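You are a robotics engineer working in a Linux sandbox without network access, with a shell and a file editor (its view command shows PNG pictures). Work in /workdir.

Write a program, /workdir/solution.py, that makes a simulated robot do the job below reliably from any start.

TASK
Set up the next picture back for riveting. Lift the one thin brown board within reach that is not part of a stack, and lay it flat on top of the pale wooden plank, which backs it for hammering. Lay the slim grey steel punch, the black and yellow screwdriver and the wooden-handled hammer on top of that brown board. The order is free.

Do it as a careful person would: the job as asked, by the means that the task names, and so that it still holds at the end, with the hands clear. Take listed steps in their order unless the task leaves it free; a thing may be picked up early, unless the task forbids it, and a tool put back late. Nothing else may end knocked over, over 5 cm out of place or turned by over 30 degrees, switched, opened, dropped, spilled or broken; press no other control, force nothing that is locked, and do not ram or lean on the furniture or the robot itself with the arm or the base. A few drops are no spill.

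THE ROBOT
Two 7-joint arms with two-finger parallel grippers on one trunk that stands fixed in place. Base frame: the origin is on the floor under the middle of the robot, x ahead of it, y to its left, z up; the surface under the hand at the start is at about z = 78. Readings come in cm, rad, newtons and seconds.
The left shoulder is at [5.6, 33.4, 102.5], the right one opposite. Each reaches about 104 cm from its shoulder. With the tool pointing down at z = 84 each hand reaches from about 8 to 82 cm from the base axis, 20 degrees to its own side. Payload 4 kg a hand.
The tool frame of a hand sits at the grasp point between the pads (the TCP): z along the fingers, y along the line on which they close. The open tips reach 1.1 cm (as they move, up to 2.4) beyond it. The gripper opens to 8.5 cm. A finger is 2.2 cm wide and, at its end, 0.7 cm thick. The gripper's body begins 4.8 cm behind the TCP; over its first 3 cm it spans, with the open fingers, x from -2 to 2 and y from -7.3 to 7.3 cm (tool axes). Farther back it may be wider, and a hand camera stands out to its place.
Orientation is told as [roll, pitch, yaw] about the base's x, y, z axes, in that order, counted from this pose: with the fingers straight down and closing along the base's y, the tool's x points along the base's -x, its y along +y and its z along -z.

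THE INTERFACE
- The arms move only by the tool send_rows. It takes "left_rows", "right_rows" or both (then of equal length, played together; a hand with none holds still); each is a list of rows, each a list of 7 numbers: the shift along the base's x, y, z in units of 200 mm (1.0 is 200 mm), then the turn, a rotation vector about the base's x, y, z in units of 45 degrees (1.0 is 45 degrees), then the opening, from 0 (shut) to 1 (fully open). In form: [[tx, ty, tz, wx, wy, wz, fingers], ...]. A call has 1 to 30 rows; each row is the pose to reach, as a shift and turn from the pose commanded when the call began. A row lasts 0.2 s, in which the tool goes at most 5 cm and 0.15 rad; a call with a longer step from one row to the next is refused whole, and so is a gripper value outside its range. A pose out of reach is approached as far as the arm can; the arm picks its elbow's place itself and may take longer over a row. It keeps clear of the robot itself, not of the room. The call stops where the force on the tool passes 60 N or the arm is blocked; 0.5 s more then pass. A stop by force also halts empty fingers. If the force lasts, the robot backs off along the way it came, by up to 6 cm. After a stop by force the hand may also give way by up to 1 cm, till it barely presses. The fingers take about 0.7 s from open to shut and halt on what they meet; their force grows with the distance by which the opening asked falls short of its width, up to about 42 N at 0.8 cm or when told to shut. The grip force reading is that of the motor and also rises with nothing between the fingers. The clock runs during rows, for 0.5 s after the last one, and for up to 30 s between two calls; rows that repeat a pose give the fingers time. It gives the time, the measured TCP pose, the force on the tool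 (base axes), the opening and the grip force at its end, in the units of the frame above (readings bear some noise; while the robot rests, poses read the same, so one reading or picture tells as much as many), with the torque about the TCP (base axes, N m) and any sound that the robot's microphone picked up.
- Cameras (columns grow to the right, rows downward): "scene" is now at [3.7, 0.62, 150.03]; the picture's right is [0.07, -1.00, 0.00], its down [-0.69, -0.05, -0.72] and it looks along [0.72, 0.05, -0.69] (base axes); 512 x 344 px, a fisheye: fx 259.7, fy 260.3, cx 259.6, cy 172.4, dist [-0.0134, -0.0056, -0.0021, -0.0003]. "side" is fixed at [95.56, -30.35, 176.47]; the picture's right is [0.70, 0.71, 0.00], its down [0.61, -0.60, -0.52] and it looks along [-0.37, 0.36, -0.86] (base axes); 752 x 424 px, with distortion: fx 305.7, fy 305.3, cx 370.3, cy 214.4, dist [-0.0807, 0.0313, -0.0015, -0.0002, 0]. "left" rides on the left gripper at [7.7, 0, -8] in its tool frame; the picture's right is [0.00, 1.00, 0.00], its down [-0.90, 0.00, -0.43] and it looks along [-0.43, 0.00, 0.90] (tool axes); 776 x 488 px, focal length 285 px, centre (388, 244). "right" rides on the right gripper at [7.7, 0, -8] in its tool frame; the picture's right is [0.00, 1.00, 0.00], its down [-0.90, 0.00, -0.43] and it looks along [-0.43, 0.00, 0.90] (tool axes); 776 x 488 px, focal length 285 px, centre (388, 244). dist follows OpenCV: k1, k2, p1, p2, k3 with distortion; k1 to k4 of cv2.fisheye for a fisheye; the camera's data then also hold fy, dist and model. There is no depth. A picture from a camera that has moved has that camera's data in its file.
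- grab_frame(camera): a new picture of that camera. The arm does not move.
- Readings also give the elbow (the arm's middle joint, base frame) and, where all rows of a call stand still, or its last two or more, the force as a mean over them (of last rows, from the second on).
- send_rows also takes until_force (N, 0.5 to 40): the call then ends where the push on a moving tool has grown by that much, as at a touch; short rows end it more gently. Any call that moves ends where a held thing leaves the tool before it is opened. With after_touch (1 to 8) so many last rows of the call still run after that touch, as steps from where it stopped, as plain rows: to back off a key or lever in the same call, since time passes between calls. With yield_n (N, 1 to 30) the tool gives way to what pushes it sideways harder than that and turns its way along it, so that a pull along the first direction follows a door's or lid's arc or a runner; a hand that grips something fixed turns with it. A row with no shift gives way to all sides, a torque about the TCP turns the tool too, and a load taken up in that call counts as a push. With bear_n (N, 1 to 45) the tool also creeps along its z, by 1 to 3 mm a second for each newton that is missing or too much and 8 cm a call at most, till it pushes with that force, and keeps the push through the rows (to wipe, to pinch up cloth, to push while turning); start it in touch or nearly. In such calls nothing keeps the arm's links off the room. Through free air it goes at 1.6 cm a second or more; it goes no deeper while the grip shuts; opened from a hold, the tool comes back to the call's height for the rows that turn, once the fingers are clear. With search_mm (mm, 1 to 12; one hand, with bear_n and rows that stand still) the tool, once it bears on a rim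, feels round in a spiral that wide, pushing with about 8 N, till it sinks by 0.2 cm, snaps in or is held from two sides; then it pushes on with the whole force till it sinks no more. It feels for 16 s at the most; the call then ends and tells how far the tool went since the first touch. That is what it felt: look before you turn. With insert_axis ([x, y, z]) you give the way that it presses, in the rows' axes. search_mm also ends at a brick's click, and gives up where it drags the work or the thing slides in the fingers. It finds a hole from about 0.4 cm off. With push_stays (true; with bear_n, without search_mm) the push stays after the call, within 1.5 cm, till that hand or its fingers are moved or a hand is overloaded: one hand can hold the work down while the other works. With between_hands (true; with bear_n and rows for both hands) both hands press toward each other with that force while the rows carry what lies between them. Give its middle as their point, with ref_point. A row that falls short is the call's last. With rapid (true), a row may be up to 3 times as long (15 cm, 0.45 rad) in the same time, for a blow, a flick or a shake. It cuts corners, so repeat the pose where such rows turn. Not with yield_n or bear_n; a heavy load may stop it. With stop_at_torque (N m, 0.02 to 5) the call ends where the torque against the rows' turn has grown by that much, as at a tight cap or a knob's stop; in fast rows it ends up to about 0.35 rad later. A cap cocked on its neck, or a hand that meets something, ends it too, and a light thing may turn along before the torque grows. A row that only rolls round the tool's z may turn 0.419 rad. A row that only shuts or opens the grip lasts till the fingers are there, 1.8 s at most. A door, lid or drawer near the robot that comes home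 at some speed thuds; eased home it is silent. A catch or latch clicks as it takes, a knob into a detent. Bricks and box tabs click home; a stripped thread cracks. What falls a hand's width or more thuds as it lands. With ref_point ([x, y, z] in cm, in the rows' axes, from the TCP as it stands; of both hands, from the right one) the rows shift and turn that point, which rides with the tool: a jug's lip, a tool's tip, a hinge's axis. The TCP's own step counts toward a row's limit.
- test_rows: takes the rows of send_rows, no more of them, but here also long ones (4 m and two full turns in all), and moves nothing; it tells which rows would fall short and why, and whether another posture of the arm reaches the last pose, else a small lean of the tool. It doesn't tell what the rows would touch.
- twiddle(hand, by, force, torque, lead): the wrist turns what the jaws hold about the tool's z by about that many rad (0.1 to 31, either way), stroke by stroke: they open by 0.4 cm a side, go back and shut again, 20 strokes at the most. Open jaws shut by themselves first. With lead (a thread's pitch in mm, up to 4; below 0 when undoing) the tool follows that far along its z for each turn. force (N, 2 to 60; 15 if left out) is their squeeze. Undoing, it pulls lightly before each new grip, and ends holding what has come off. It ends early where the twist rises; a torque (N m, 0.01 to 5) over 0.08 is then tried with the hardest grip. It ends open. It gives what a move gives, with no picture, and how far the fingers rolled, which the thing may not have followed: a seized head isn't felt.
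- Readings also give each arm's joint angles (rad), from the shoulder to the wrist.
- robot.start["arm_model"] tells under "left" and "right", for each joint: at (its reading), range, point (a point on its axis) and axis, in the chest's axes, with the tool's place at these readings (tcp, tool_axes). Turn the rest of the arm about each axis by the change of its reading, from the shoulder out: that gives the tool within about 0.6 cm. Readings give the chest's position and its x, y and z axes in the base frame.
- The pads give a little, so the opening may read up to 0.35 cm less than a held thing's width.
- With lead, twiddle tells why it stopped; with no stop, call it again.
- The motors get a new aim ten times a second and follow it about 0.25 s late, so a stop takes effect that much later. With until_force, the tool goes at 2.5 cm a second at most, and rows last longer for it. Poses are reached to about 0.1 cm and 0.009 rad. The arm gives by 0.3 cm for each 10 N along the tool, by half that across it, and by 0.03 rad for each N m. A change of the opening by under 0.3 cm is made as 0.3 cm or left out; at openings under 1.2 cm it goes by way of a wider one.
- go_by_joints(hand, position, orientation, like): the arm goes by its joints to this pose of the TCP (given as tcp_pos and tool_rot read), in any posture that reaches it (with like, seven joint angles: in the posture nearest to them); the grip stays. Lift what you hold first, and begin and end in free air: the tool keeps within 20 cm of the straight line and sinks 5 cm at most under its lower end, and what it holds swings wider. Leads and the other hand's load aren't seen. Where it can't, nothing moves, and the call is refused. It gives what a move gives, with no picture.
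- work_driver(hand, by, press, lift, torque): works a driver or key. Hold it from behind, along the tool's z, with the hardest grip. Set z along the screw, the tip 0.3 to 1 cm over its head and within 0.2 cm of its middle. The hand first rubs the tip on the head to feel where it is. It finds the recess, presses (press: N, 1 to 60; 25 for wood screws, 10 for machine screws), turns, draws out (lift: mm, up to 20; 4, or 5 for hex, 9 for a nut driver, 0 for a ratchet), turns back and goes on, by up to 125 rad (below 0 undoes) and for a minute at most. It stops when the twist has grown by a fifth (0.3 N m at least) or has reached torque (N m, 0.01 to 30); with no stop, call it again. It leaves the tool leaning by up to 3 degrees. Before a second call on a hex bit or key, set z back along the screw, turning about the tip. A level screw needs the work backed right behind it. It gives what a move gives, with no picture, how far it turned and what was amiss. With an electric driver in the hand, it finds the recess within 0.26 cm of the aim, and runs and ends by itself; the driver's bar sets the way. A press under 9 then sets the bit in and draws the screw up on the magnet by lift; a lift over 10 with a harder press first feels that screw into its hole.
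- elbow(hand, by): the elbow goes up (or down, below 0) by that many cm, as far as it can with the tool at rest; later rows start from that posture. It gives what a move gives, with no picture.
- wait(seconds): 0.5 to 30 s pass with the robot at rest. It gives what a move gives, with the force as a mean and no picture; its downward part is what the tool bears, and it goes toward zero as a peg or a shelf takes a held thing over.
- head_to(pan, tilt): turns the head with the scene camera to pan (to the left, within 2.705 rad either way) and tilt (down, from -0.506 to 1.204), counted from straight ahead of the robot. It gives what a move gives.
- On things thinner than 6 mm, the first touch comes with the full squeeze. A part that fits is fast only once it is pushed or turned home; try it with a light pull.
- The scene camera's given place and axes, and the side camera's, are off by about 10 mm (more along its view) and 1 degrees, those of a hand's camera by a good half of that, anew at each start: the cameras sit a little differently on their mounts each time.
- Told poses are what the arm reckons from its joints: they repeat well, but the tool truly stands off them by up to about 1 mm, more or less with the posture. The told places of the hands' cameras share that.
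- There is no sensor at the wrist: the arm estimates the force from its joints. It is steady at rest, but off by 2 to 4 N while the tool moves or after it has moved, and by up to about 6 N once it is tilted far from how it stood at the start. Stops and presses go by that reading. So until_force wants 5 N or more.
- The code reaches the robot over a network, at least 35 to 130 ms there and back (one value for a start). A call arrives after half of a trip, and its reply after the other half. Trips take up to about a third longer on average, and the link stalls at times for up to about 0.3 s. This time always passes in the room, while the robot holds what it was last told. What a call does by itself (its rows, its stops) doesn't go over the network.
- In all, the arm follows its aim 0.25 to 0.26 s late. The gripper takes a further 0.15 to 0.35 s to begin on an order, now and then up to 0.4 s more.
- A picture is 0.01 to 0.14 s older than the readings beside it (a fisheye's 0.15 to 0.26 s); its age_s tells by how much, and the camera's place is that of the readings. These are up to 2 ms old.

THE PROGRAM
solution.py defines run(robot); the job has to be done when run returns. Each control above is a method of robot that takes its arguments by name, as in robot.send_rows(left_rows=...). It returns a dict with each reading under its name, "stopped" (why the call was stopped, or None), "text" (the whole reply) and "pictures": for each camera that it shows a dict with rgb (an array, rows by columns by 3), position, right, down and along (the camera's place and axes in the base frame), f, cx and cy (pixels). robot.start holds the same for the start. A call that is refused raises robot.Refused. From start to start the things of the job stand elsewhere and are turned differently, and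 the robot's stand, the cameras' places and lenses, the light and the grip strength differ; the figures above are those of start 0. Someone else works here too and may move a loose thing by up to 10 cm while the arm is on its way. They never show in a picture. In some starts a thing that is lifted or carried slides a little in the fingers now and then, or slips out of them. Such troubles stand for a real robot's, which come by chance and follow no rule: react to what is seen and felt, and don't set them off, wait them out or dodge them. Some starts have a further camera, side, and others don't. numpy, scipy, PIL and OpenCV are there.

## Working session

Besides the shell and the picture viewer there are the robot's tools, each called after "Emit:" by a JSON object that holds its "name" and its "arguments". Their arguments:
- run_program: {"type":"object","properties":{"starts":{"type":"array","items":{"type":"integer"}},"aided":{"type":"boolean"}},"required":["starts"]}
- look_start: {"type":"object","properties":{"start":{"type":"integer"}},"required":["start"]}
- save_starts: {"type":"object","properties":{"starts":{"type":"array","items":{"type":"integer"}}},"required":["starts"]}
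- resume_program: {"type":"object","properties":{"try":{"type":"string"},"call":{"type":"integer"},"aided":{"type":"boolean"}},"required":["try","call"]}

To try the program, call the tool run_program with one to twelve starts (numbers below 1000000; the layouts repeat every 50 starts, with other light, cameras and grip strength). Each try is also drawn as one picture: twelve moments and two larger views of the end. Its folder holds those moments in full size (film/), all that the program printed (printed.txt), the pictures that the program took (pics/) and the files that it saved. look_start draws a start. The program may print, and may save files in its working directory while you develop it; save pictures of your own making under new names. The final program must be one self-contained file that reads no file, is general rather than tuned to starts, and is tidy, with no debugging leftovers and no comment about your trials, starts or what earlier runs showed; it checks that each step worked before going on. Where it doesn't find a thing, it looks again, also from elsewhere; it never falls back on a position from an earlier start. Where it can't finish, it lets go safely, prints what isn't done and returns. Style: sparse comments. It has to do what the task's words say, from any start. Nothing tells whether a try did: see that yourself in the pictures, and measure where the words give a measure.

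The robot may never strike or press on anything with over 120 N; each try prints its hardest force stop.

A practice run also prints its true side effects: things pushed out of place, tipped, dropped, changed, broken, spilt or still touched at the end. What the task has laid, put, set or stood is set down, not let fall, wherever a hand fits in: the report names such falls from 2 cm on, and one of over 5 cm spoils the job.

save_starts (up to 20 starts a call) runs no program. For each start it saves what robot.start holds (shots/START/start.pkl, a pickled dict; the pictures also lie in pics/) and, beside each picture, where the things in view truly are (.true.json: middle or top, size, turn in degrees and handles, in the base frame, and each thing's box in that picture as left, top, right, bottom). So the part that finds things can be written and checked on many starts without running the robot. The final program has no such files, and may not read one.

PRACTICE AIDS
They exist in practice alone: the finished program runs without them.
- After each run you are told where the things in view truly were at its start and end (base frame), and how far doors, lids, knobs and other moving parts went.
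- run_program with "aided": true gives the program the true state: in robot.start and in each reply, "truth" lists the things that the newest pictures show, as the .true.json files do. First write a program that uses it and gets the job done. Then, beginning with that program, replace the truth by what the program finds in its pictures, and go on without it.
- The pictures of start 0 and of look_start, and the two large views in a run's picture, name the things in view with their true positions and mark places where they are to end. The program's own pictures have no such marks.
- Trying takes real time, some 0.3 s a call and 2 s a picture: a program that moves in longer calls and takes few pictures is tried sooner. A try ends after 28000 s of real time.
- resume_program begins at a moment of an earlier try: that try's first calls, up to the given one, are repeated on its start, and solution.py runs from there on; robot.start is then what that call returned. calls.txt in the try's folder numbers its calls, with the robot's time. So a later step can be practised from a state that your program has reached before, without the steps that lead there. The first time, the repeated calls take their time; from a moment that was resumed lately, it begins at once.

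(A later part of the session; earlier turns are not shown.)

```bash
cd /workdir/dev && cat p3a_stereo.py p3b_slab.py p3c_tool.py
```

```text
def raised_points(a, b, cell=0.15, radius=42.0):
    """Points above the bench, from two views a short level step apart."""
    step = b.eye - a.eye
    axes = turn(UP * bearing(step))
    middle = a.onto(a.centre - [0, 60], BENCH) + step / 2
    ticks = np.arange(-radius, radius, cell)
    flat = np.stack(np.meshgrid(ticks, ticks), -1) @ axes[:, :2].T + middle * [1, 1, 0] + UP * BENCH
    (ia, oka), (ib, okb) = a.sample(flat), b.sample(flat)
    ga, gb = (cv2.GaussianBlur(log_grey(i), (0, 0), 0.7) for i in (ia, ib))
    gb += np.median((ga - gb)[oka & okb])
    matcher = cv2.StereoSGBM_create(-6, 48, 5, 200, 2400, 1, 31, 12, 60, 1, cv2.StereoSGBM_MODE_HH4)
    shift = matcher.compute(*(np.uint8(np.clip((g - 2.2) * 75, 0, 255)) for g in (ga, gb))).astype(np.float32) / 16
    row, col = np.indices(ga.shape, np.float32)
    unlike = lambda other: cv2.blur(cv2.Sobel(ga - other, -1, 1, 0) ** 2, (7, 7))
    sound = (unlike(gb) > 4 * unlike(cv2.remap(gb, col - shift, row, cv2.INTER_LINEAR)) + 0.02) & (shift > 0)
    visible = oka & okb & (cv2.remap(okb.astype(np.uint8), col - shift, row, cv2.INTER_NEAREST) > 0)
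    sound &= ndimage.binary_erosion(visible, iterations=4) & (a.sharpness(flat) > 3.2)
    share = shift[sound] * cell / (shift[sound] * cell + np.linalg.norm(step))
    return flat[sound] + (a.eye - flat[sound]) * share[:, None]


def summits(points):
    """The top (x, y, z) of each square cm that enough raised points fall in."""
    points = points[(points[:, 2] > BENCH + 0.6) & (points[:, 2] < BENCH + 22)]
    cells, owner, counts = np.unique(np.rint(points[:, :2]), axis=0, return_inverse=True, return_counts=True)
    by_cell = points[np.lexsort((-points[:, 2], owner.ravel())), 2]
    full = counts >= 16
    tops = np.column_stack([cells[full], by_cell[(np.cumsum(counts) - counts)[full] + 10]])
    company = cKDTree(tops).query_ball_point(tops, 2.3, return_length=True)
    return tops[company >= 4]


# ---------------------------------------------------------------- finding the board and the plank

def warmth(rgb):
    red, blue = rgb[..., 0].astype(np.float32), rgb[..., 2].astype(np.float32)
    return (red - blue) / (red + blue + 30)


def guess_slabs(name, views, heights):
    """Rough places of evenly warm-coloured rectangles of this slab's size, best first."""
    grid, (length, width, thickness) = Grid(10, 110, -50, 80, 1.0), SLABS[name]
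    neutral = np.percentile(np.concatenate([warmth(v.rgb)[v.clear > 0][::50] for v in views]), 30)
    masks = []
    for view in views:
        grey = log_grey(view.rgb)
        rough = cv2.blur(np.abs(cv2.GaussianBlur(grey, (0, 0), 1.3) - cv2.GaussianBlur(grey, (0, 0), 3)), (7, 7))
        plain = rough < (0.009 if name == "board" else 0.03)
        masks.append(np.float32((warmth(cv2.blur(view.rgb, (5, 5))) > neutral + 0.1) & plain) * 2 - 1)
    offsets, guesses = Grid(-30, 31, -30, 31, 1.0).points(0.0), []
    for z in heights:
        points = grid.points(z + thickness)
        votes = [(value, ok * view.sharpness(points) ** 3) for view, mask in zip(views, masks)
                 for value, ok in [view.sample(points, mask)]]
        vote = np.float32(sum(v * w for v, w in votes) / (sum(w for _, w in votes) + 10))
        for yaw in np.arange(0, 180, 5) * DEG:
            inset = Thing(name, np.zeros(3), yaw).inset(offsets)
            inside, ring = inset > 0, (inset < 0) & (inset > -3)
            score = cv2.filter2D(vote, -1, np.float32(inside / inside.sum() - ring / ring.sum()),
                                 borderType=cv2.BORDER_CONSTANT)
            row, col = np.unravel_index(score.argmax(), score.shape)
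            guesses.append((score[row, col], Thing(name, grid.place(row, col, z), yaw)))
    return sorted(guesses, key=lambda g: -g[0])


def outline(name):
    """Points along a slab's top edge in its own frame, and their outward normals."""
    length, width, thickness = SLABS[name]
    points, normals = [], []
    for normal, reach, span in ((0, length, width), (np.pi, length, width), (np.pi / 2, width, length),
                                (-np.pi / 2, width, length)):
        for s in np.arange(1.5 - span / 2, span / 2 - 1, 1.2):
            points.append(heading(normal) * reach / 2 + heading(normal + np.pi / 2) * s + UP * thickness)
            normals.append(heading(normal))
    return np.array(points), np.array(normals)


def edge_marks(view, name, at, axes, reach):
    """Where a picture shows a slab's edges near the supposed ones: (index, point, pixel, image normal)."""
    points, normals = outline(name)
    world, outward = at + points @ axes.T, normals @ axes.T
    pixels = view.project(world)
    run = view.project(world + np.cross(axes[:, 2], outward) * 0.2) - pixels
    across = run[:, ::-1] * [1, -1] / np.maximum(np.linalg.norm(run, axis=1, keepdims=True), 1e-9)
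    scale = np.sum((view.project(world + outward * 0.2) - pixels) * across, axis=1) / 0.2
    across *= np.sign(scale)[:, None]
    steps = np.linspace(-1, 1, 61) * np.clip(np.abs(scale) * reach + 2, 3, 30)[:, None]
    probe = np.clip(pixels[:, None] + across[:, None] * steps[..., None], -9, 2000).astype(np.float32)
    red = cv2.GaussianBlur(np.float32(view.rgb @ [1.0, 0.0, -0.8]), (0, 0), 1.2)
    inner, outer = (cv2.remap(red, probe + np.float32(across[:, None] * k), None, cv2.INTER_LINEAR) for k in (-1, 1))
    fall = ndimage.gaussian_filter1d(inner - outer, 1.5, axis=1)
    best = fall.argmax(axis=1)
    index = np.arange(len(points))
    found = (cv2.remap(view.clear, probe, None, cv2.INTER_NEAREST).all(axis=1) & (fall[index, best] > 5)
             & (best > 1) & (best < 59) & (np.abs(scale) > 0.8))
    return index[found], points[found], probe[index, best][found], across[found]


def edge_errors(view, marks, at, axes):
    _, points, pixels, across = marks
    return np.sum((view.project(at + points @ axes.T) - pixels) * across, axis=1)


def softened(errors):
    return np.sign(errors) * np.sqrt(np.log1p(errors ** 2))


def fit_slab(slab, views, free_height=False, reaches=(2.5, 1.2, 0.5)):
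    """Fit a slab to its edges. Returns it, the share of its outline that was confirmed, and its tilt."""
    spread = np.array([3, 3, 2, 0.05, 0.05, 0.1]) * (1 if free_height else np.array([1, 1, 1e-3, 1e-3, 1e-3, 1]))
    pose = lambda x: (slab.at + x[:3], turn([x[3], x[4], 0]) @ turn(UP * (slab.yaw + x[5])))
    x = np.zeros(6)
    for reach in reaches:
        marks = [edge_marks(view, slab.name, *pose(x), reach) for view in views]
        errors = lambda x: np.concatenate([edge_errors(v, m, *pose(x)) for v, m in zip(views, marks)])
        x = least_squares(lambda x: np.r_[softened(errors(x) / (1.5 * reach)), x / spread], x, x_scale=spread,
                          max_nfev=25).x
    confirmed = np.unique(np.concatenate([m[0] for m in marks])[np.abs(errors(x)) < 1.3])
    return Thing(slab.name, slab.at + x[:3], slab.yaw + x[5]), len(confirmed) / len(outline(slab.name)[0]), np.hypot(*x[3:5])


def find_slab(name, views, heights):
    """The slab as the views show it, with its yaw toward the robot's left, or None."""
    score, guess = guess_slabs(name, views, heights)[0]
    slab, support, _ = fit_slab(guess, views, free_height=len(heights) > 1)
    LOG("slab", name, score, slab, support)
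    return replace(slab, yaw=slab.yaw % np.pi) if score > 1.25 and support > 0.5 else None


def align(view, slabs):
    """The mounting error of a view's camera that brings the known slabs onto their edges."""
    mount, spread = np.zeros(6), np.array([1, 1, 1.5, 0.02, 0.02, 0.02])
    for reach in (3.5, 1.5, 0.6):
        marks = [edge_marks(view, slab.name, slab.at, slab.axes, reach) for slab in slabs]

        def misfit(mount):
            view.set_mount(mount)
            errors = np.concatenate([edge_errors(view, m, slab.at, slab.axes) for slab, m in zip(slabs, marks)])
            return np.r_[softened(errors / reach), mount / spread]

        mount = least_squares(misfit, mount, x_scale=spread, max_nfev=25).x
        view.set_mount(mount)
    return mount


# ---------------------------------------------------------------- finding the tools

WARM, DARK, ODD, SEEN, STREAK = range(5)


def beside(u0, u1, v0, v1):
    return [(u0, u1, v0, v1), (u0, u1, -v1, -v0)]


def shadows(starts, length, near, far, amount):
    return [(DARK, [(u, u + length, *sorted(side * np.array(near)))], [(u, u + length, *sorted(side * np.array(far)))], amount)
            for u in starts for side in (-1, 1)]


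# Each cue says that a feature is stronger in the first boxes than in the second, by about the given amount.
# A box is (from, to) along the tool and (from, to) across it.
HAMMER_HEAD = [
    (WARM, [(-9.2, -7.0, -0.7, 0.7)], [(-11.3, -9.6, -0.8, 0.8)], 0.25),
    (ODD, beside(-11.2, -9.8, 1.2, 3.4), beside(-8.0, -6.0, 2.0, 4.0), 0.15),
    (ODD, beside(-11.2, -9.8, 1.2, 3.4), [(-15.5, -13.5, -3.5, 3.5)], 0.15)]
CUES = {
    "hammer": [
        *HAMMER_HEAD,
        *[(WARM, [(u, u + 5.2, -0.7, 0.7)], beside(u, u + 5.2, 1.5, 2.6), 0.25) for u in (-9.2, -4.0, 1.2, 6.4)],
        (WARM, [(9.5, 11.6, -0.8, 0.8)], [(12.0, 14.0, -0.8, 0.8)], 0.25)],
    "hammer on wood": [*HAMMER_HEAD, *shadows((-8.0, 1.5), 9.5, (0.9, 1.7), (2.5, 3.3), 0.06)],
    "screwdriver": [
        *[(ODD, beside(u, u + 3.2, 0.2, 0.75), beside(u, u + 3.2, 1.6, 2.4), 0.2) for u in (-9.3, -6.1)],
        (ODD, [(-9.3, -7.8, -0.7, 0.7)], [(-11.4, -9.9, -0.7, 0.7)], 0.2),
        (DARK, [(-4.2, -3.0, -0.6, 0.6)], beside(-1.8, 1.0, 0.4, 1.0), 0.2),
        *[(WARM, [(u, u + 2.0, -0.8, 0.8)], [(-4.2, -3.1, -0.6, 0.6)], 0.2) for u in (-8.7, -6.7)],
        (WARM, [(-2.9, -2.1, -0.4, 0.4)], [(-4.2, -3.1, -0.6, 0.6)], 0.15),
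        (ODD, [(-1.5, 9.0, -0.25, 0.25)], beside(-1.5, 9.0, 0.7, 1.3), 0.1)],
    "punch": [
        *shadows((-4.2, -1.1), 3.1, (0.4, 0.9), (1.4, 2.1), 0.1),
        *[(STREAK, [(u, u + 2.1, -0.25, 0.25)], beside(u, u + 2.1, 0.5, 1.1), 0.075) for u in (-4.3, -2.2, -0.1)],
        (ODD, [(-4.5, -3.5, -0.5, 0.5)], [(-5.8, -4.8, -0.5, 0.5)], 0.15),
        (ODD, [(3.0, 4.3, -0.25, 0.25)], [*beside(3.0, 4.3, 0.6, 1.2), (4.9, 6.2, -0.25, 0.25)], 0.1),
        (DARK, beside(0.0, 2.0, 0.3, 0.7), beside(3.2, 5.0, 0.4, 0.9), 0.125)],
}


def features(view, grid, z):
    """How each spot stands out from its surroundings (warmer, darker, either way), its being in sight, its shade."""
    rgb, seen = view.sample(grid.points(z))
    ground = cv2.medianBlur(rgb, int(4.5 / grid.cell) * 2 + 1)
    warm, dark = (warmth(rgb) - warmth(ground)) / 0.22, (log_grey(ground) - log_grey(rgb)) / 0.6
    return [*(np.tanh(m) * seen for m in (warm, dark, np.hypot(warm, dark))), np.float32(seen), log_grey(rgb)]


def match_tool(name, view, around, radius, yaws, cell):
    """The best places for a tool within `radius` of a point, for each yaw, as (score, thing)."""
    pad, long = 16.0, 2.5 * cell
    grid = Grid.around(around, radius + pad, cell)
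    marks = features(view, grid, around[2] + TOOLS[name].axis_height * 1.2)
    cues = CUES.get(name + " on wood", CUES[name]) if around[2] > BENCH + 0.5 else CUES[name]
    nu, nv, mu, mv = (int(n) for n in (radius / long, radius / cell, pad / long, 4.5 / cell))
    matches = []
    for yaw in yaws:
        steps = turn(UP * yaw)[:2, :2] * [long, cell]
        origin = around[:2] - steps @ [nu + mu, nv + mv]
        warp = np.column_stack([steps, origin - [grid.x0, grid.y0]])[::-1][:, [1, 0, 2]] / cell
        layers = [cv2.warpAffine(m, warp, (2 * (nv + mv) + 1, 2 * (nu + mu) + 1),
                                 flags=cv2.WARP_INVERSE_MAP | cv2.INTER_LINEAR) for m in marks]
        streak = cv2.morphologyEx(cv2.blur(layers[STREAK], (1, int(0.6 / long) * 2 + 1)), cv2.MORPH_TOPHAT,
                                  np.ones((1, int(0.49 / cell) * 2 + 1)))
        layers[STREAK] = np.minimum(streak / 0.6, 0.4) * layers[SEEN]
        sums = [cv2.integral(layer, sdepth=cv2.CV_32F) for layer in layers]

        def mean(feature, box):
            u0, u1 = (int(round(mu + 0.5 + u / long)) for u in box[:2])
            v0, v1 = (int(round(mv + 0.5 + v / cell)) for v in box[2:])
            rows = [s[u1:u1 + 2 * nu + 1] - s[u0:u0 + 2 * nu + 1] for s in (sums[feature], sums[SEEN])]
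            total, seen = (r[:, v1:v1 + 2 * nv + 1] - r[:, v0:v0 + 2 * nv + 1] for r in rows)
            return total / np.where(seen > 0.5 * (u1 - u0) * (v1 - v0), seen, np.float32(np.nan))

        votes = []
        for feature, inside, outside, amount in cues:
            lead = (functools.reduce(np.fmin, [mean(feature, b) for b in inside])
                    - functools.reduce(np.fmax, [mean(feature, b) for b in outside]))
            votes.append(lead / (amount + np.abs(lead)))
        votes = np.nan_to_num(votes, nan=0.3)
        score = 0.7 * votes.mean(axis=0) + 0.3 * votes.min(axis=0)
        for _ in range(3 if radius > 10 else 1):
            i, j = np.unravel_index(score.argmax(), score.shape)
            matches.append((score[i, j], Thing(name, np.r_[around[:2] + steps @ [i - nu, j - nv], around[2]], yaw)))
            score[max(0, i - 12):i + 12, max(0, j - 30):j + 30] = -1
    return sorted(matches, key=lambda m: -m[0])


def sight_of(thing, view):
    """How sharply a view shows a thing, counting hidden parts as nothing."""
    points = thing.balls()[None, :, :3]
    return np.mean(view.sample(points)[1]) ** 4 * view.sharpness(thing.at)


def refine_tool(thing, views, radius=0.8):
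    """The score and place of a tool near a guess, from the views that show it best."""
    views = sorted(views, key=lambda view: -sight_of(thing, view))[:3]
    yaws = thing.yaw + np.arange(-6, 6.1, 1.5) * DEG
    fits = [match_tool(thing.name, view, thing.at, radius, yaws, 0.08 if thing.name == "punch" else 0.12)[0]
            for view in views if sight_of(thing, view) >= 0.6 * sight_of(thing, views[0])]
    fits.sort(key=lambda m: -m[0])
    return np.mean([score for score, _ in fits[:2]]), fits[0][1]


def height_of(thing, a, b):
    """How far what lies at a thing's place stands up from the level that the thing would lie on."""
    balls = thing.balls()
    strip = balls[:, None, :3] + np.linspace(-1.3, 1.3, 21)[:, None] * thing.axes[:, 1] * balls[:, None, 3:]
    strip = cv2.resize(strip, None, fx=1, fy=5)
    heights, pixels = np.arange(-1.0, 2.6, 0.1), a.project(strip)
    ribbed = lambda view, points: cv2.Sobel(log_grey(view.sample(points)[0]), -1, 1, 0)
    own = ribbed(a, strip)
    return heights[np.argmin([np.abs(own - ribbed(b, a.onto(pixels, thing.at[2] + h))).mean() for h in heights])]


def relief(thing, pairs):
    """A bonus if something stands up there about as high as the tool would, else a penalty."""
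    a, b = max(pairs, key=lambda pair: min(sight_of(thing, view) for view in pair)
               * (0.3 + abs(np.sin(bearing(pair[1].eye - pair[0].eye) - thing.yaw))))
    height, expected = height_of(thing, a, b), TOOLS[thing.name].axis_height
    miss = max(0.7 * expected - height, height - 2 * expected - 0.2)
    return 0.08 - 0.3 * np.clip(miss / 0.3, 0, 1)


def find_tools(name, pairs, z, possible, around=None, count=10):
    """Likely places of a tool, as (score, thing), in the middles of the pairs of views or around a point."""
    yaws, cell = np.arange(0, 360, 6) * DEG, 0.15 if name == "punch" else 0.2
    views = list(pairs[0]) if len(pairs) == 1 else [pair[i % 2] for i, pair in enumerate(pairs)]
    matches = []
    for view in views:
        middle, radius = (view.onto(view.centre - [0, 50], z), 27) if around is None else (np.r_[around[:2], z], 14)
        matches += match_tool(name, view, middle, radius, yaws, cell)
    distinct = []
    for _, thing in sorted(matches, key=lambda m: -m[0]):
        if all(thing.apart(other) > (2.5 if around is None else 1.3) for other in distinct) and possible(thing):
            distinct.append(thing)
            if len(distinct) == count:
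                break
    return [(score + relief(thing, pairs), thing) for score, thing in (refine_tool(t, views) for t in distinct)]
```

```bash
cd /workdir/dev && cat p4_plan.py p5_move.py
```

```text
# ---------------------------------------------------------------- planning

ROBOT_BODY = np.array([(x, y, 88.0, 2.0) for x in np.arange(-4.0, 17, 2) for y in np.arange(-44.0, 45, 2)]
                      + [(0, 0, z, 9.0) for z in np.arange(92.0, 150, 4)])


class Room:
    """What a hand has to keep clear of: the bench and slabs as floors, all else as balls."""

    def __init__(self, floors, balls, bench=BENCH):
        self.bench, self.floors = bench, floors
        self.balls = np.vstack([ROBOT_BODY, *balls])
        self.tree = cKDTree(self.balls[:, :3])

    def gap(self, balls):
        distance, nearest = self.tree.query(balls[:, :3], distance_upper_bound=20)
        return np.min(np.minimum(distance, 20) - balls[:, 3] - self.balls[nearest % len(self.balls), 3])

    def headroom(self, balls):
        floor = np.full(len(balls), self.bench)
        for slab in self.floors:
            floor = np.where(slab.inset(balls) > -balls[:, 3] - 0.3, np.maximum(floor, slab.top), floor)
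        return np.min(balls[:, 2] - balls[:, 3] - floor)

    def clearance(self, balls):
        return min(self.gap(balls), self.headroom(balls))


def along(poses, balls):
    return np.vstack([carried(balls, p, rot) for p, rot in poses])


def strain(arm, poses, like=None):
    """How awkward it is for the arm to pass through these poses; infinite if it cannot."""
    worst = 0.0
    for i, (p, rot) in enumerate(poses):
        q = arm.posture(p, rot, like, slack=0.35)
        if q is None or (i and np.abs(q - like).max() > 1.2):
            return np.inf
        like = q
        worst = max(worst, np.sum(np.maximum(0, [0.6 - q[3], q[3] - 2.25, 0.35 - abs(q[5]), abs(q[5]) - 1.75,
                                                 abs(q[4]) - 2.3, abs(q[6]) - 2.5])))
    return worst


def crowding(gap, needed, wanted):
    return np.inf if gap < needed else max(0.0, wanted - gap) / (wanted - needed)


@dataclass(frozen=True)
class Pinch:
    """A grip on a tool: where along it, how the hand leans, and whether the hand faces its heavy end."""
    name: str
    offset: float
    lean: float
    facing: float

    def pose(self, thing, skew=0.0):
        """The hand's pose with the fingers' lowest corner on what the tool lies on."""
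        tool = TOOLS[self.name]
        rot = aim(thing.yaw + self.facing + skew, self.lean)
        tip = tip_depth(tool.thickness)
        x, z = np.meshgrid(np.linspace(-1.1, 1.1, 12), np.linspace(tip - 3.7, tip, 24))
        pad = np.column_stack([x.ravel(), np.zeros(x.size), z.ravel()]) @ rot.T
        drop = pad[:, 2].min()
        middle = pad[np.abs(pad[:, 2] - drop - tool.axis_height + 0.1) < 0.2].mean(axis=0)
        return thing.at + heading(thing.yaw) * self.offset - [middle[0], middle[1], drop], rot


def column(p, rot, heights=(0.15, 1.2, 2.5, 5.0, 8.0, 12.0)):
    return [(p + UP * h, rot) for h in heights]


def rank_grips(arm, room, thing):
    """Ways to pick a tool up, best first, as (cost, pinch, skew, opening)."""
    tool, options = TOOLS[thing.name], []
    itself = Room([], [thing.balls()])
    body = hand_spheres(2.0)[hand_spheres(2.0)[:, 3] > 0.5]
    for offset, facing, lean in itertools.product(tool.grips, (0, np.pi), (0, 12, -12, 24, -24, 35, 45, 52, 58, 62)):
        pinch = Pinch(thing.name, offset, lean * DEG, facing)
        for skew in (0,) if thing.name == "punch" else (0, 12, -12, 24, -24, 34, -34, 42, -42, 50, -50, 56, -56):
            if abs(skew) > 24 and thing.name == "hammer":
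                continue
            poses = column(*pinch.pose(thing, skew * DEG))
            cost = 2 * strain(arm, poses[::5]) + (lean / 45) ** 2 + (skew / 20) ** 2 + 0.3 * tool.grips.index(offset)
            if cost == np.inf or room.headroom(carried(body, *poses[0])) < 0.4:
                continue
            widths = {}
            for width in (tool.thickness + 1.6, tool.thickness + 2.6, tool.thickness + 3.8, 7.0, FULL_OPEN):
                hand = along(poses, hand_spheres(width))
                widths[width] = (2 * crowding(room.gap(hand), 0.3, 2.0) + 1.5 * crowding(itself.gap(hand), 0.25, 1.6)
                                 + 0.02 * width)
            width = min(widths, key=widths.get)
            options.append((cost + widths[width], pinch, skew * DEG, width))
    return sorted((o for o in options if o[0] < np.inf), key=lambda o: o[0])


def best_spot(arm, room, pinch, spots):
    """The cheapest of the (cost, thing) spots at which this grip can lay the tool, as (cost, thing)."""
    best = np.inf, None
    for cost, spot in spots:
        if cost >= best[0]:
            break
        poses = column(*pinch.pose(spot))
        cost += 2 * strain(arm, poses[::5])
        if cost < best[0]:
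            hand = along(poses, hand_spheres(TOOLS[spot.name].thickness + 1.4))
            cost += crowding(room.gap(hand), 0.5, 1.5) + crowding(room.gap(spot.balls()), 0.8, 2.0)
            best = min(best, (cost, spot), key=lambda b: b[0])
    return best


def plan_transfer(arm, room, thing, spots, room_there):
    """A grip and a spot that suit each other, as (pinch, skew, opening, spot)."""
    best, known = (np.inf,), {}
    for cost, pinch, skew, width in rank_grips(arm, room, thing):
        if cost >= best[0]:
            break
        if pinch not in known:
            known[pinch] = best_spot(arm, room_there, pinch, spots)
        best = min(best, (cost + known[pinch][0], pinch, skew, width, known[pinch][1]), key=lambda b: b[0])
    need(best[0] < np.inf, f"found no way to move the {thing.name}")
    return best[1:]


def spots_on_board(name, board, plank):
    """Places on the board over the plank, by rising cost; each tool prefers a lane of its own."""
    tool, spots = TOOLS[name], []
    middle = ((plank.at - board.at) @ board.axes)[0]
    for u, v, yaw in itertools.product(np.arange(-8, 8.1, 2), np.arange(-4.5, 4.6, 1.5),
                                       (0, 15, -15, 30, -30, 180, 165, 195, 150, 210)):
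        at = board.at + board.axes @ [middle + u, tool.lane + v, SLABS["board"][2]]
        spot = Thing(name, at, board.yaw + yaw * DEG)
        support = plank.inset(at + heading(spot.yaw) * tool.grips[0])
        cost = (crowding(board.inset(spot.balls()).min(), 2.0, 3.0) + crowding(support, 1.0, 3.5)
                + 0.05 * abs(u) + 0.6 * abs(v) + 0.06 * abs(wrap(yaw, 180)))
        spots.append((cost, spot))
    return sorted((s for s in spots if s[0] < np.inf), key=lambda s: s[0])


def board_grip(board, skew):
    """The pose that pinches the board's near end; the board's yaw points to its far end."""
    rot = sideways(board.yaw + skew)
    length, _, thickness = SLABS["board"]
    return board.at + board.axes @ [-length / 2, 0, thickness / 2] + rot[:, 2] * (1.0 - 1.1 * abs(np.tan(skew))), rot


def laying(board, skew):
    """The stages of laying the board down: its far end first, then its near end let down on the lower finger."""
    p, rot = board_grip(board, skew)
    far = board.at + board.axes[:, 0] * SLABS["board"][0] / 2
    tilt = turn(board.axes[:, 1] * 11 * DEG)
    p, rot = np.r_[far[:2], BENCH + 0.2] + tilt @ (p - far) - board.axes[:, 0] * 0.7, tilt @ rot
    rest = np.array([0, LAY_OPENING / 2, -1.0])
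    corner = np.array([0, LAY_OPENING / 2 + 0.7, tip_depth(LAY_OPENING)])
    steep = sideways(bearing(rot[:, 2]), 40 * DEG)
    start = p + rot @ rest
    end = np.r_[start[:2], BENCH + 0.25 + (steep @ (rest - corner))[2]]
    lower = [(a - r @ rest, r) for a, r in straight(start, rot, end, steep, 0.6, 0.06)]
    out = lower[-1][0] - heading(bearing(rot[:, 2])) * 4.5
    return (p, rot), lower, (out, steep)


def grip_route(board, skew):
    """The poses on the way to pinching and lifting the board."""
    p, rot = board_grip(board, skew)
    return [(p - rot[:, 2] * 7 + UP * 12, rot), (p - rot[:, 2] * 7, rot), (p, rot), (p + UP * 5, rot)]


def board_skews(arm, room, board):
    """The cost of each angle at which the hand can take the board."""
    costs = {}
    for skew in np.arange(-30, 31, 10) * DEG:
        poses = grip_route(board, skew)
        costs[skew] = ((skew / (25 * DEG)) ** 2 + 3 * strain(arm, poses)
                       + 2 * crowding(room.gap(along(poses, hand_spheres(PINCH_OPENING))), 0.4, 2.0))
    return {skew: cost for skew, cost in costs.items() if cost < np.inf}


def laying_route(board, skew):
    rest, lower, out = laying(board, skew)
    return [(rest[0] + UP * 7, rest[1]), rest, lower[len(lower) // 2], lower[-1], out, (out[0] + UP * 12, out[1])]


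def airspace(board):
    sheet = board.balls()
    return np.vstack([sheet + [0, 0, h, 0] for h in (-0.8, 2, 5, 8)])


def plan_laying(arm, room, plank, skews):
    """The best way to lay the board on the plank, as (cost, skew, the laid board)."""
    options = []
    for yaw, u, v in itertools.product([wrap(plank.yaw, np.pi / 2) / DEG + 90, *range(50, 141, 6)],
                                       (0, 2, -2, 4, -4, 6, -6), (0, 1.5, -1.5, 3, -3)):
        laid = Thing("board", plank.at + turn(UP * yaw * DEG) @ [u, v, SLABS["plank"][2]], yaw * DEG)
        askew = abs(wrap(laid.yaw - plank.yaw, np.pi / 2))
        cost = (0.25 * abs(u) + 0.4 * abs(v) + 1.5 * min(askew / (20 * DEG), 1) + abs(np.sin(laid.yaw - plank.yaw))
                + crowding(plank.inset(laid.at), 4.5, 7.0) + crowding(-plank.inset(board_grip(laid, 0)[0]), 2.0, 4.0))
        options.append((cost, laid))
    best = np.inf, None, None
    for cost, laid in sorted(options, key=lambda o: o[0]):
        if cost >= best[0]:
            break
        cost += 3 * crowding(room.gap(airspace(laid)), 0.7, 2.5)
        for skew, extra in skews.items() if cost < best[0] else ():
            poses = laying_route(laid, skew)
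            total = cost + extra + 3 * strain(arm, poses)
            if total < best[0]:
                total += 2 * crowding(room.gap(along(poses, hand_spheres(LAY_OPENING))), 0.4, 2.0)
                best = min(best, (total, skew, laid), key=lambda b: b[0])
    return best


def spots_on_bench(thing, nearest_x):
    """Places on the bench to set a tool aside, nearest first; the bench is known to reach as near as nearest_x."""
    spots = [(0.05 * np.hypot(dx, dy) + 0.002 * abs(turned), Thing(thing.name, thing.at + [dx, dy, 0], thing.yaw + turned * DEG))
             for dx, dy, turned in itertools.product(range(-12, 21, 4), range(-28, 29, 4), (0, 45, -45, 90, -90))]
    return sorted((s for s in spots if s[1].balls()[:, 0].min() > nearest_x), key=lambda s: s[0])


def viewpoint(arm, room, point, distance, azimuth_cost):
    """A pose from which the hand's camera looks down on a point."""
    options = []
    for azimuth, lean, extra in itertools.product(np.arange(-180, 180, 15) * DEG, np.array([15, 30, 45, 60]) * DEG, (0, 8)):
        rot = aim(azimuth, lean)
        p = point - rot @ (LENS + SIGHT * (distance + extra))
        poses = [(p + rot[:, 1] * side * BASELINE, rot) for side in (-0.5, 0.5)]
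        cost = (2 * strain(arm, poses) + 2 * lean + 0.1 * extra + azimuth_cost(azimuth)
                + 0.1 * np.linalg.norm(turn_of(rot @ arm.rot.T)))
        if cost < np.inf:
            options.append((cost + crowding(room.clearance(along(poses, hand_spheres(FULL_OPEN))), 3.0, 6.0), p, rot))
    cost, p, rot = min(options, key=lambda o: o[0], default=(np.inf, None, None))
    need(cost < np.inf, "found no place to look from")
    return p, rot


# ---------------------------------------------------------------- moving

def park(arm):
    """Swing the idle left arm out of the way."""
    offset = arm.p - arm.shoulder
    start, swing, radius = bearing(offset), 60 * DEG - bearing(offset), np.hypot(*offset[:2])
    shares = np.linspace(0, 1, int(abs(swing) / 0.1) + 9)[1:]
    arm.play([(arm.shoulder + heading(start + swing * k) * (radius + (35 - radius) * k)
               + UP * (offset[2] + (11 - offset[2]) * min(1, 2 * k)), turn(UP * swing * k) @ arm.rot) for k in shares])


def travel(arm, room, p, rot, width=None, load=NOTHING):
    """Move through free air to a pose, arching over what is in the way."""
    q = arm.posture(p, rot, slack=0.35)
    need(q is not None, "a pose is out of reach")
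    width = arm.width if width is None else width
    body = np.vstack([hand_spheres(max(width, arm.width, 2.0)), load])
    margin = lambda poses: room.clearance(along(poses, body))
    for _ in range(2):
        wanted = min(3.0 if len(load) else 5.0, margin([(arm.p, arm.rot), (p, rot)]) - 0.7)
        path = max((arm.sweep(q, p, rot, lift) for lift in (0, 0.05, 0.1, 0.15, 0.22, 0.32, 0.45)),
                   key=lambda poses: min(margin(poses), wanted))
        arrived = arm.play(path, width)
        LOG("travel", arrived, round(margin(path), 1), round(wanted, 1), arm.p, arm.q - q, arm.stopped)
        need(not arm.stopped, "the hand was stopped on its way")
        if arrived:
            break
    need(arm.settle(q, p, rot), "the arm did not get to a pose")


def touch(arm, depth, force=6.0):
    """Feel down by at most `depth`; the height at which the hand met something, or None."""
    arm.line(arm.p - UP * depth, step=0.12, until_force=force)
    LOG("touch", arm.at[0], arm.force, arm.stopped)
    return arm.at[0][2] if arm.stopped else None


def holds(arm, name):
    thickness = TOOLS[name].thickness if name in TOOLS else SLABS[name][2]
    LOG("holds", name, arm.gap, arm.force, arm.torque)
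    return max(0.12, thickness - 0.5) < arm.gap < thickness + 0.6


def grasp(arm, thing, pinch, skew):
    """Close on a tool from just above it; returns how far over the planned height it was taken."""
    p, rot = pinch.pose(thing, skew)
    shorter = (tip_depth(TOOLS[thing.name].thickness) - tip_depth(arm.width)) * np.cos(pinch.lean)
    need(arm.line(p + UP * 3.5, rot, step=2.0) and arm.line(p + UP * (0.9 - shorter), step=0.5, until_force=9),
         f"a finger met something beside the {thing.name}")
    met = touch(arm, 1.5)
    rise = 0.15 + (0.0 if met is None else met + shorter - p[2])
    LOG("rise", rise)
    need(rise < 0.7, f"the fingers did not get down beside the {thing.name}")
    arm.line(p + UP * rise, rot, step=0.5)
    arm.grip(0)
    need(holds(arm, thing.name), f"the fingers did not close on the {thing.name}")
    return rise


def put(arm, room, spot, pinch, rise):
    """Lift the grasped tool, carry it over and set it down."""
    need(arm.line(arm.p + UP * 2, step=0.7) and arm.line(arm.p + UP * 4.5, step=1.5) and holds(arm, spot.name),
         f"the {spot.name} did not come along")
    p, rot = pinch.pose(spot)
    load = carried(carried(spot.balls(), -p, np.eye(3)), np.zeros(3), rot.T)
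    travel(arm, room, p + UP * 5, rot, load=load)
    if arm.line(p + UP * (rise + 0.6), step=0.5, until_force=9):
        touch(arm, 0.6)
    LOG("down", arm.at[0][2] - p[2] - rise, arm.stopped)
    need(holds(arm, spot.name), f"the {spot.name} left the fingers")
    arm.grip(TOOLS[spot.name].thickness + 1.4)
    arm.line(arm.p + UP * 2, step=0.7)
    arm.line(p + UP * 12, rot, step=2.5)
```

```bash
cd /workdir/dev && cat p6_job.py; cat mk.py sm.sh lg.sh common.py
```

```text
# ---------------------------------------------------------------- the job

# Where the hand stands to survey the bench: (position, azimuth and lean in degrees).
STATIONS = [((44, -34, 108), 145, 10), ((48, -4, 107), 170, 14), ((44, 12, 108), 120, 25), ((44, 30, 108), 80, 35),
            ((58, 12, 110), 0, 28), ((52, -14, 106), -50, 22), ((44, -36, 106), -30, 20), ((74, -26, 106), -10, 35),
            ((84, -4, 105), 15, 45)]
OTHER_STATIONS = [((70, -12, 105), 50, 25), ((66, -34, 104), 10, 15), ((46, -42, 104), -90, 15), ((42, -20, 104), -120, 10),
                  ((40, -4, 104), 90, 15), ((50, 20, 106), 40, 35), ((66, 22, 108), 50, 45)]
LIKELY, SURE = 0.35, 0.6


def unexplained(tops, things):
    """The raised spots that are no part of these things."""
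    for thing in things:
        if thing.name in SLABS:
            own = (thing.inset(tops) > -1.6) & (np.abs(tops[:, 2] - thing.top) < 2.5)
        else:
            balls = thing.balls()
            distance, nearest = cKDTree(balls[:, :2]).query(tops[:, :2])
            own = (distance < balls[nearest, 3] + 1.4) & (tops[:, 2] < balls[nearest, 2] + balls[nearest, 3] + 1.2)
        tops = tops[~own]
    return tops


def columns(tops):
    """Balls that fill the space from the bench up to each top."""
    layers = [tops[tops[:, 2] - depth > BENCH + 0.4] - UP * (depth + 0.5) for depth in range(22)]
    return np.pad(np.vstack(layers), ((0, 0), (0, 1)), constant_values=0.5)


class Job:
    def __init__(self, robot):
        self.robot, self.arm = robot, Arm(robot, "right")
        self.mount, self.head_mount = None, np.zeros(6)
        self.things = {}
        self.failures = []
        self.leads = {name: [] for name in TOOLS}
        self.tops, self.stand = np.zeros((0, 3)), np.zeros((0, 3))
        self.undone = ["board", "screwdriver", "hammer", "punch"]

    # ------------------------------------------------------------ knowing the bench

    def room(self, *without, extra=NOTHING):
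        if self.mount is None:
            return Room([], [], BENCH + 18)
        things = [thing for name, thing in self.things.items() if name not in without]
        clutter = columns(np.vstack([unexplained(self.tops, self.things.values()), self.stand]))
        return Room([t for t in things if t.name in SLABS], [clutter, extra, *(t.balls() for t in things if t.name in TOOLS)])

    def update(self, thing):
        """Note a thing's new place, and free its old one."""
        if thing.name in self.things:
            self.tops = unexplained(self.tops, [self.things[thing.name]])
        self.things[thing.name] = thing

    def look(self, camera="right"):
        self.robot.wait(seconds=0.5)
        picture = self.robot.grab_frame(camera=camera)["pictures"][camera]
        if camera == "scene":
            return View(picture, self.head_mount)
        return View(picture, np.zeros(6) if self.mount is None else self.mount, self.arm)

    def scan(self, poses):
        """Take a pair of pictures at each pose, and map what stands up from the bench."""
        pairs = []
        for p, rot in poses:
            travel(self.arm, self.room(), p - rot[:, 1] * BASELINE / 2, rot, FULL_OPEN)
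            first = self.look()
            self.arm.line(p + rot[:, 1] * BASELINE / 2)
            pairs.append((first, self.look()))
        if self.mount is None:
            self.mount = calibrate([first for first, _ in pairs])
            LOG("mount", self.mount * [1, 1, 1, 57, 57, 57])
            for view in itertools.chain(*pairs):
                view.set_mount(self.mount)
                view.mask_hand()
        self.tops = np.vstack([self.tops, *(summits(raised_points(*pair)) for pair in pairs)])
        return pairs

    def survey(self, stations):
        return self.scan([(np.array(p, float), aim(azimuth * DEG, lean * DEG)) for p, azimuth, lean in stations])

    def inspect(self, point, distance, azimuth_cost=lambda azimuth: 0):
        return self.scan([viewpoint(self.arm, self.room(), point, distance, azimuth_cost)])

    def inspect_tool(self, thing):
        length = np.ptp(TOOLS[thing.name].balls[:, 0])
        return self.inspect(thing.at, 20 + 0.6 * length, lambda azimuth: 2 * max(0, 0.7 - abs(np.cos(azimuth - thing.yaw))))

    def inspect_board(self):
        board = self.things["board"]
        return self.inspect(board.at, 32.0, lambda azimuth: 2 * abs(np.cos(azimuth - board.yaw)))

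    def level(self, point):
        """The height of what a tool at this point would lie on."""
        slabs = [t for t in self.things.values() if t.name in SLABS and t.at[2] < BENCH + 3 and t.inset(point) > 0]
        return max((slab.top for slab in slabs), default=BENCH)

    def sightings(self, name, pairs, around=None):
        """Places where the views may show a tool, best first, as (score, thing)."""
        others = [t for t in self.things.values() if t.name != name]
        tops = unexplained(self.tops, others)
        for view in itertools.chain(*pairs):
            view.hide_columns(np.vstack([tops[tops[:, 2] > BENCH + 3.5], self.stand]))
            if "board" in self.undone:
                view.hide_slab(self.things["board"])
        tall = tops[tops[:, 2] > BENCH + 2.8 * TOOLS[name].axis_height]
        taken = cKDTree(np.vstack([ROBOT_BODY[:, :2], tall[:, :2], *(t.balls()[:, :2] for t in others if t.name in TOOLS)]))

        def possible(thing):
            middle = thing.at + heading(thing.yaw) * TOOLS[name].grips[0]
            return (abs(self.level(middle) - thing.at[2]) < 0.1 and taken.query(thing.balls()[:, :2])[0].mean() > 1.5
                    and np.linalg.norm(middle[:2] - self.arm.shoulder[:2]) < 104 and middle[0] > 20)

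        levels = {BENCH}
        if "board" not in self.undone:
            levels.add(self.things["board"].top)
        found = sorted(((score - 0.08 * sum(t.name == name and t.apart(thing) < 4 for t in self.failures), thing)
                        for z in levels for score, thing in find_tools(name, pairs, z, possible, around)), key=lambda m: -m[0])
        LOG("sightings", name, [(round(float(s), 2), t.at.round(1).tolist(), round(t.yaw / DEG)) for s, t in found[:3]])
        return [m for m in found if m[0] > LIKELY]

    def follow_up(self, pairs, names):
        """Keep the places where these tools may be; the likeliest counts as the tool until a close look tells."""
        for name in names:
            self.leads[name] = sorted(self.leads[name] + self.sightings(name, pairs), key=lambda m: -m[0])
            if self.leads[name] and self.leads[name][0][0] > SURE:
                self.things[name] = self.leads[name][0][1]

    def get_to_know(self):
        self.robot.head_to(pan=0.15, tilt=0.93)
        park(Arm(self.robot, "left"))
        self.arm.line(np.r_[self.arm.p[:2], BENCH + 34])
        pairs = []
        for stations in (STATIONS, OTHER_STATIONS):
            pairs += self.survey(stations)
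            views = [pair[i % 2] for i, pair in enumerate(pairs)]
            plank = find_slab("plank", views, [BENCH])
            board = find_slab("board", views, np.arange(BENCH + 1, BENCH + 18, 2.5))
            if plank and board:
                break
        need(plank and board, "the board and the plank were not both found")
        self.things = {"plank": plank, "board": board}
        self.tops = unexplained(self.tops, [plank, board])
        disc = Grid.around(board.at, 6.5, 1.0).points(board.at[2] - 0.5).reshape(-1, 3)
        self.stand = disc[np.linalg.norm(disc - board.at, axis=1) < 5.8]
        self.follow_up(pairs, TOOLS)

    # ------------------------------------------------------------ the tools

    def locate(self, name):
        """Where a tool is taken to lie; looks for it again when no lead is left."""
        for stations in (OTHER_STATIONS, STATIONS):
            if name not in self.things and not self.leads[name]:
                self.follow_up(self.survey(stations), [name])
        if name not in self.things:
            need(self.leads[name], f"the {name} is nowhere to be seen")
            self.things[name] = self.leads[name][0][1]
        return self.things[name]

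    def drop_lead(self, name):
        thing = self.things.pop(name)
        self.leads[name] = [m for m in self.leads[name] if m[1].apart(thing) > 4]

    def spot_near(self, name, pairs, point):
        """Look for a tool in close views; notes and returns it, or None."""
        found = self.sightings(name, pairs, point)
        if not found or found[0][0] < SURE:
            return None
        self.update(found[0][1])
        return found[0][1]

    def confirm(self, name):
        """Take a close look at the likeliest place of a tool, and return the tool as it lies there."""
        lead = self.locate(name)
        try:
            thing = self.spot_near(name, self.inspect_tool(lead), lead.at)
            need(thing, f"the {name} is not where it seemed to be")
        except Trouble:
            self.drop_lead(name)
            raise
        if np.linalg.norm(thing.at - lead.at) > 6:
            thing = self.spot_near(name, self.inspect_tool(thing), thing.at) or thing
        return thing

    def carry(self, name, spots, extra=NOTHING):
        """Pick a tool up and set it down on one of the spots."""
        arm, thing = self.arm, self.confirm(name)
        doubted = any(t.name == name and t.apart(thing) < 1.5 for t in self.failures)
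        self.failures.append(thing)
        pinch, skew, width, spot = plan_transfer(arm, self.room(name), thing, spots(), self.room(name, extra=extra))
        LOG("plan", thing, (pinch, round(skew / DEG), width, spot))
        p, rot = pinch.pose(thing, skew)
        travel(arm, self.room(), p + UP * 12, rot, width)
        need(arm.line(p + UP * 4.5, step=2.5), f"the hand did not get down to the {name}")
        score, seen = refine_tool(thing, [self.look()], 1.5)
        LOG("low", round(score, 2), round(seen.apart(thing), 2))
        need(score > 0.4 or doubted and score > 0.2, f"the {name} is no longer between the fingers")
        rise = grasp(arm, thing, pinch, skew)
        self.failures.pop()
        self.leads[name] = []
        self.tops = unexplained(self.tops, [self.things.pop(name)])
        put(arm, self.room(), spot, pinch, rise)
        self.things[name] = spot

    def let_go(self):
        """Set down whatever is held, open and rise."""
        arm = self.arm
        if arm.width == 0:
            if arm.gap > 0.12 and arm.line(np.r_[arm.p[:2], min(arm.p[2], BENCH + 1.5)], step=0.5, until_force=7):
                touch(arm, 1.5)
            arm.grip(arm.gap + 1.6)
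        arm.line(np.r_[arm.p[:2], max(arm.p[2], min(arm.p[2] + 12, BENCH + 15))], step=1.5)

    def move_tool(self, name, spots, extra=NOTHING):
        for _ in range(8):
            try:
                return self.carry(name, spots, extra)
            except Trouble as trouble:
                print(f"Trying again: {trouble}.")
                LOG("at", self.arm.p, self.arm.gap, self.arm.stopped)
                dropped, below = self.arm.width == 0 and name not in self.things, np.r_[self.arm.p[:2], BENCH]
                self.let_go()
                if dropped:
                    self.follow_up(self.inspect(below, 32.0), [name])
        raise Trouble(f"the {name} could not be moved")

    # ------------------------------------------------------------ the board

    def plan_board(self, *without):
        room = self.room("board", *without)
        return plan_laying(self.arm, room, self.things["plank"], board_skews(self.arm, room, self.things["board"]))

    def make_room(self):
        """Set aside the tools that lie where the board or the hand has to go."""
        cost, skew, laid = self.plan_board(*TOOLS)
        need(laid, "found no way to lay the board")
        LOG("board costs", cost, self.plan_board()[0])
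        if self.plan_board()[0] < cost + 3:
            return
        route = grip_route(self.things["board"], skew) + laying_route(laid, skew)
        space = np.vstack([airspace(laid), along(route, hand_spheres(LAY_OPENING))]) + [0, 0, 0, 2.0]
        for name in TOOLS:
            if name in self.things and Room([], [space]).gap(self.things[name].balls()) < 0:
                nearest_x = min(self.things["plank"].at[0], self.things[name].at[0]) - 1
                self.move_tool(name, lambda: spots_on_bench(self.locate(name), nearest_x), space)

    def lay_board(self):
        arm, board = self.arm, self.things["board"]
        _, skew, laid = self.plan_board()
        need(laid, "found no way to lay the board")
        LOG("laying", skew / DEG, laid, (laid.at - self.things["plank"].at))
        above, before, grip, lifted = grip_route(board, skew)
        travel(arm, self.room(), *above, PINCH_OPENING)
        self.head_mount = align(self.look("scene"), [board, self.things["plank"]])
        need(arm.line(*before), "the hand did not get to the board")
        seen, support, _ = fit_slab(board, [self.look("scene")])
        LOG("head", self.head_mount * [1, 1, 1, 57, 57, 57], seen.apart(board), support)
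        need(arm.line(*grip, step=0.5, until_force=9), "the fingers met the board's edge")
        arm.grip(0)
        need(holds(arm, "board"), "the fingers did not close on the board")
        need(arm.line(*lifted, step=1.0) and holds(arm, "board"), "the board did not come along")
        p, rot = board_grip(laid, skew)
        need(arm.line(np.r_[p[:2], lifted[0][2]], rot, step=2.5, swing=0.06) and holds(arm, "board"), "the board was lost")
        plank, support, _ = fit_slab(self.things["plank"], [self.look()])
        LOG("plank again", plank.apart(self.things["plank"]), support)
        held = replace(laid, at=np.r_[laid.at[:2], board.at[2] + 5])
        seen, support, tilt = fit_slab(held, [self.look("scene")], free_height=True)
        LOG("held", seen.at - held.at, (seen.yaw - held.yaw) / DEG, support, tilt / DEG)
        rest, lower, out = laying(laid, skew)
        need(arm.line(rest[0] + UP * 3, rest[1], step=1.5, swing=0.04) and arm.line(rest[0], step=0.6)
             and holds(arm, "board"), "the board did not get down")
        arm.grip(LAY_OPENING)
        self.things["board"] = laid
        need(arm.play(lower) and arm.line(out[0], step=0.5), "the hand did not get out from under the board")
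        arm.line(out[0] + UP * 12)

    def board_lies_well(self, pairs):
        board, support, tilt = fit_slab(self.things["board"], pairs[0], free_height=True)
        plank = self.things["plank"]
        LOG("laid", board.at - self.things["board"].at, (board.yaw - self.things["board"].yaw) / DEG, support, tilt / DEG)
        if support < 0.5 or tilt > 2 * DEG or abs(board.at[2] - plank.top) > 0.6 or plank.inset(board.at) < 3:
            return False
        self.things["board"] = replace(board, at=np.r_[board.at[:2], plank.top])
        return True

    # ------------------------------------------------------------ all of it

    def do(self):
        self.get_to_know()
        self.make_room()
        old_place = self.things["board"].at * [1, 1, 0] + UP * BENCH
        self.lay_board()
        need(self.board_lies_well(self.inspect_board()), "the board does not lie flat on the plank")
        self.undone.remove("board")
        unsure = [name for name in TOOLS if name not in self.things]
        if unsure:
            self.follow_up([self.inspect(old_place + offset, 32.0)[0] for offset in ([-2, -12, 0], [12, -10, 0])], unsure)
        for _ in range(3):
            for name in self.undone:
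                try:
                    self.move_tool(name, lambda: spots_on_board(name, self.things["board"], self.things["plank"]))
                except Trouble as trouble:
                    print(f"Leaving it for now: {trouble}.")
            pairs = self.inspect_board()
            need(self.board_lies_well(pairs), "the board does not lie flat on the plank")
            self.undone = [name for name in TOOLS if not self.is_on_board(name, pairs)]
            if not self.undone:
                return

    def is_on_board(self, name, pairs):
        board = self.things["board"]
        thing = self.spot_near(name, pairs, board.at)
        return thing is not None and board.inset(thing.balls()).min() > 0.3


def run(robot):
    job = Job(robot)
    try:
        job.do()
    except (Trouble, robot.Refused) as trouble:
        print(f"Stopping: {trouble}.")
        job.let_go()
    print("Not done: " + ", ".join(job.undone) + "." if job.undone else "The board and the three tools are in place.")
import sys,re
parts='p0_head p1_arm p2_cam p3a_stereo p3b_slab p3c_tool p4_plan p5_move p6_job'.split()
src=''.join(open(f'/workdir/dev/{p}.py').read() for p in parts)
if 'final' in sys.argv:
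    src=''.join(l for l in src.splitlines(True) if not l.lstrip().startswith('LOG('))
else:
    src+='''

import time as _time
np.set_printoptions(precision=2,suppress=True,linewidth=200)
_f=open('log.txt','w'); _t0=_time.process_time()
def LOG(*a): print('%4.0f'%(_time.process_time()-_t0),*[round(float(x),2) if isinstance(x,float) else x for x in a],file=_f,flush=True)
Thing.__repr__=lambda t:'%s(%.1f %.1f %.1f %d)'%(t.name,*t.at,round(t.yaw/DEG))
Pinch.__repr__=lambda t:'pinch(%.1f lean %d face %d)'%(t.offset,round(t.lean/DEG),round(t.facing/DEG))
_print=print
def print(*a,**k):
    _print(*a,**k)
    if not k: _print('>>>>',*a,file=_f,flush=True)
'''
open('/workdir/solution.py','w').write(src)
#!/bin/bash
# compact per-start summary of a run
for d in $(ls -d /workdir/runs/$1_start* | sort -t t -k4 -n); do python3 - $d <<'PY'
import sys,re
d=sys.argv[1]; L=open(d+'/log.txt').read().splitlines(); o=[]
for l in L:
    w=l.split()
    if len(w)<2: continue
    if w[1]=='sightings':
        sc=re.findall(r'\((-?[\d.]+), \[(.*?),(.*?),',l)
        if sc:
            p=[float(x) for x in sc[0][1:]]; r=[s[0] for s in sc[1:] if abs(float(s[1])-p[0])+abs(float(s[2])-p[1])>5]
            o.append(w[2][0]+sc[0][0][1:]+('/'+r[0][1:] if r else ''))
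        else: o.append(w[2][0]+'-')
    elif w[1]=='low': o.append('low'+w[2][1:])
    elif w[1]=='down' and abs(float(w[2]))>0.15: o.append('DOWN'+w[2])
    elif w[1]=='at': o.append('z'+re.search(r'([\d.]+) *\]',l).group(1))
    elif w[1]=='travel' and (w[2]!='True' or float(w[3])<1.0): o.append('TR(%s %s)'%(w[2][0],w[3]))
    elif w[1:3]==['board','costs']: o.append('cost%s/%s'%(w[3],w[4]))
    elif w[1]=='held' or w[1]=='laid':
        v=[float(x) for x in re.search(r'\[(.*?)\]',l).group(1).split()]
        if max(map(abs,v))>0.7 or abs(float(w[-3]))>2 or float(w[-2])<0.7: o.append(' '.join(w[1:]).upper())
    elif w[0]=='>>>>' and w[1]!='The': o.append('<'+' '.join(w[3:])[-22:]+'>')
print(d.split('start')[1]+':',' '.join(o))
PY
done
#!/bin/bash
# usage: lg.sh run start [pattern]
grep -v "travel True" /workdir/runs/$1_start$2/log.txt | grep -E "${3:-.}" | cut -c1-${4:-170}
import pickle, json, glob, numpy as np
def load(s):
    return pickle.load(open(f'/workdir/shots/{s}/start.pkl','rb'))
def truth(s):
    T={}
    for f in sorted(glob.glob(f'/workdir/shots/{s}/pics/*.true.json')):
        cam=f.split('_')[-1].split('.')[0]
        for t in json.load(open(f))['things']:
            d=T.setdefault(t['name'],dict(t,boxes={}))
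            if 'box' in t: d['boxes'][cam]=t['box']
    return T
import cv2, types, os
def pic(path):
    j=json.load(open(path[:-4]+'.json')); j['rgb']=cv2.imread(path)[...,::-1].copy(); return j
def fake_arm(S,j,gap=8.53):
    ax=np.column_stack([j['right'],j['down'],j['along']])
    a=np.radians(25.5); C=np.array([[0,1,0],[-np.cos(a),0,-np.sin(a)],[-np.sin(a),0,np.cos(a)]]).T
    R=ax@C.T; p=np.array(j['position'])-R@np.array([7.75,0,-8.0])
    return types.SimpleNamespace(at=(p,R),gap=gap)
def build(*parts):
    src=''.join(open(f'/workdir/dev/{p}.py').read() for p in parts)
    m=types.ModuleType('S'); m.LOG=lambda *a:None; import sys; sys.modules['S']=m
    open('/tmp/S_%d.py'%os.getpid(),'w').write(src)
    exec(compile(src,'/tmp/S_%d.py'%os.getpid(),'exec'),m.__dict__); return m
def survey(S,run,n=7,mount=np.zeros(6)):
    fs=sorted(f for f in glob.glob(f'/workdir/runs/{run}/pics/*_right.png') if '/000_' not in f)[:n]
    return [S.View(j,mount,fake_arm(S,j)) for j in map(pic,fs)]
np.set_printoptions(precision=2,suppress=True,linewidth=170)
NEW=[12,13,14,18,19,20,24,25,28,32,35,39]
def views(S,s):
    C=pickle.load(open('/workdir/dev/cal.pkl','rb'))
    return survey(S,f'009_start{s}',18,C[s]) if s in NEW else survey(S,f'006_start{s}',7,C[s])
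def runviews(S,run):
    import re
    m=re.search(r'mount \[(.*?)\]',open(f'/workdir/runs/{run}/log.txt').read()); mount=np.array(m.group(1).split(),float)/[1,1,1,57,57,57]
    fs=sorted((f for f in glob.glob(f'/workdir/runs/{run}/pics/*_right.png') if '/000_' not in f),key=lambda f:int(os.path.basename(f).split('_')[0]))
    V=[S.View(j,mount,fake_arm(S,j)) for j in map(pic,fs)]
    for v,f in zip(V,fs): v.name=os.path.basename(f)
    pairs=[(a,b) for a,b in zip(V,V[1:]) if abs(np.linalg.norm(a.eye-b.eye)-7)<0.3 and np.abs(a.axes-b.axes).max()<0.03]
    return V,pairs
```

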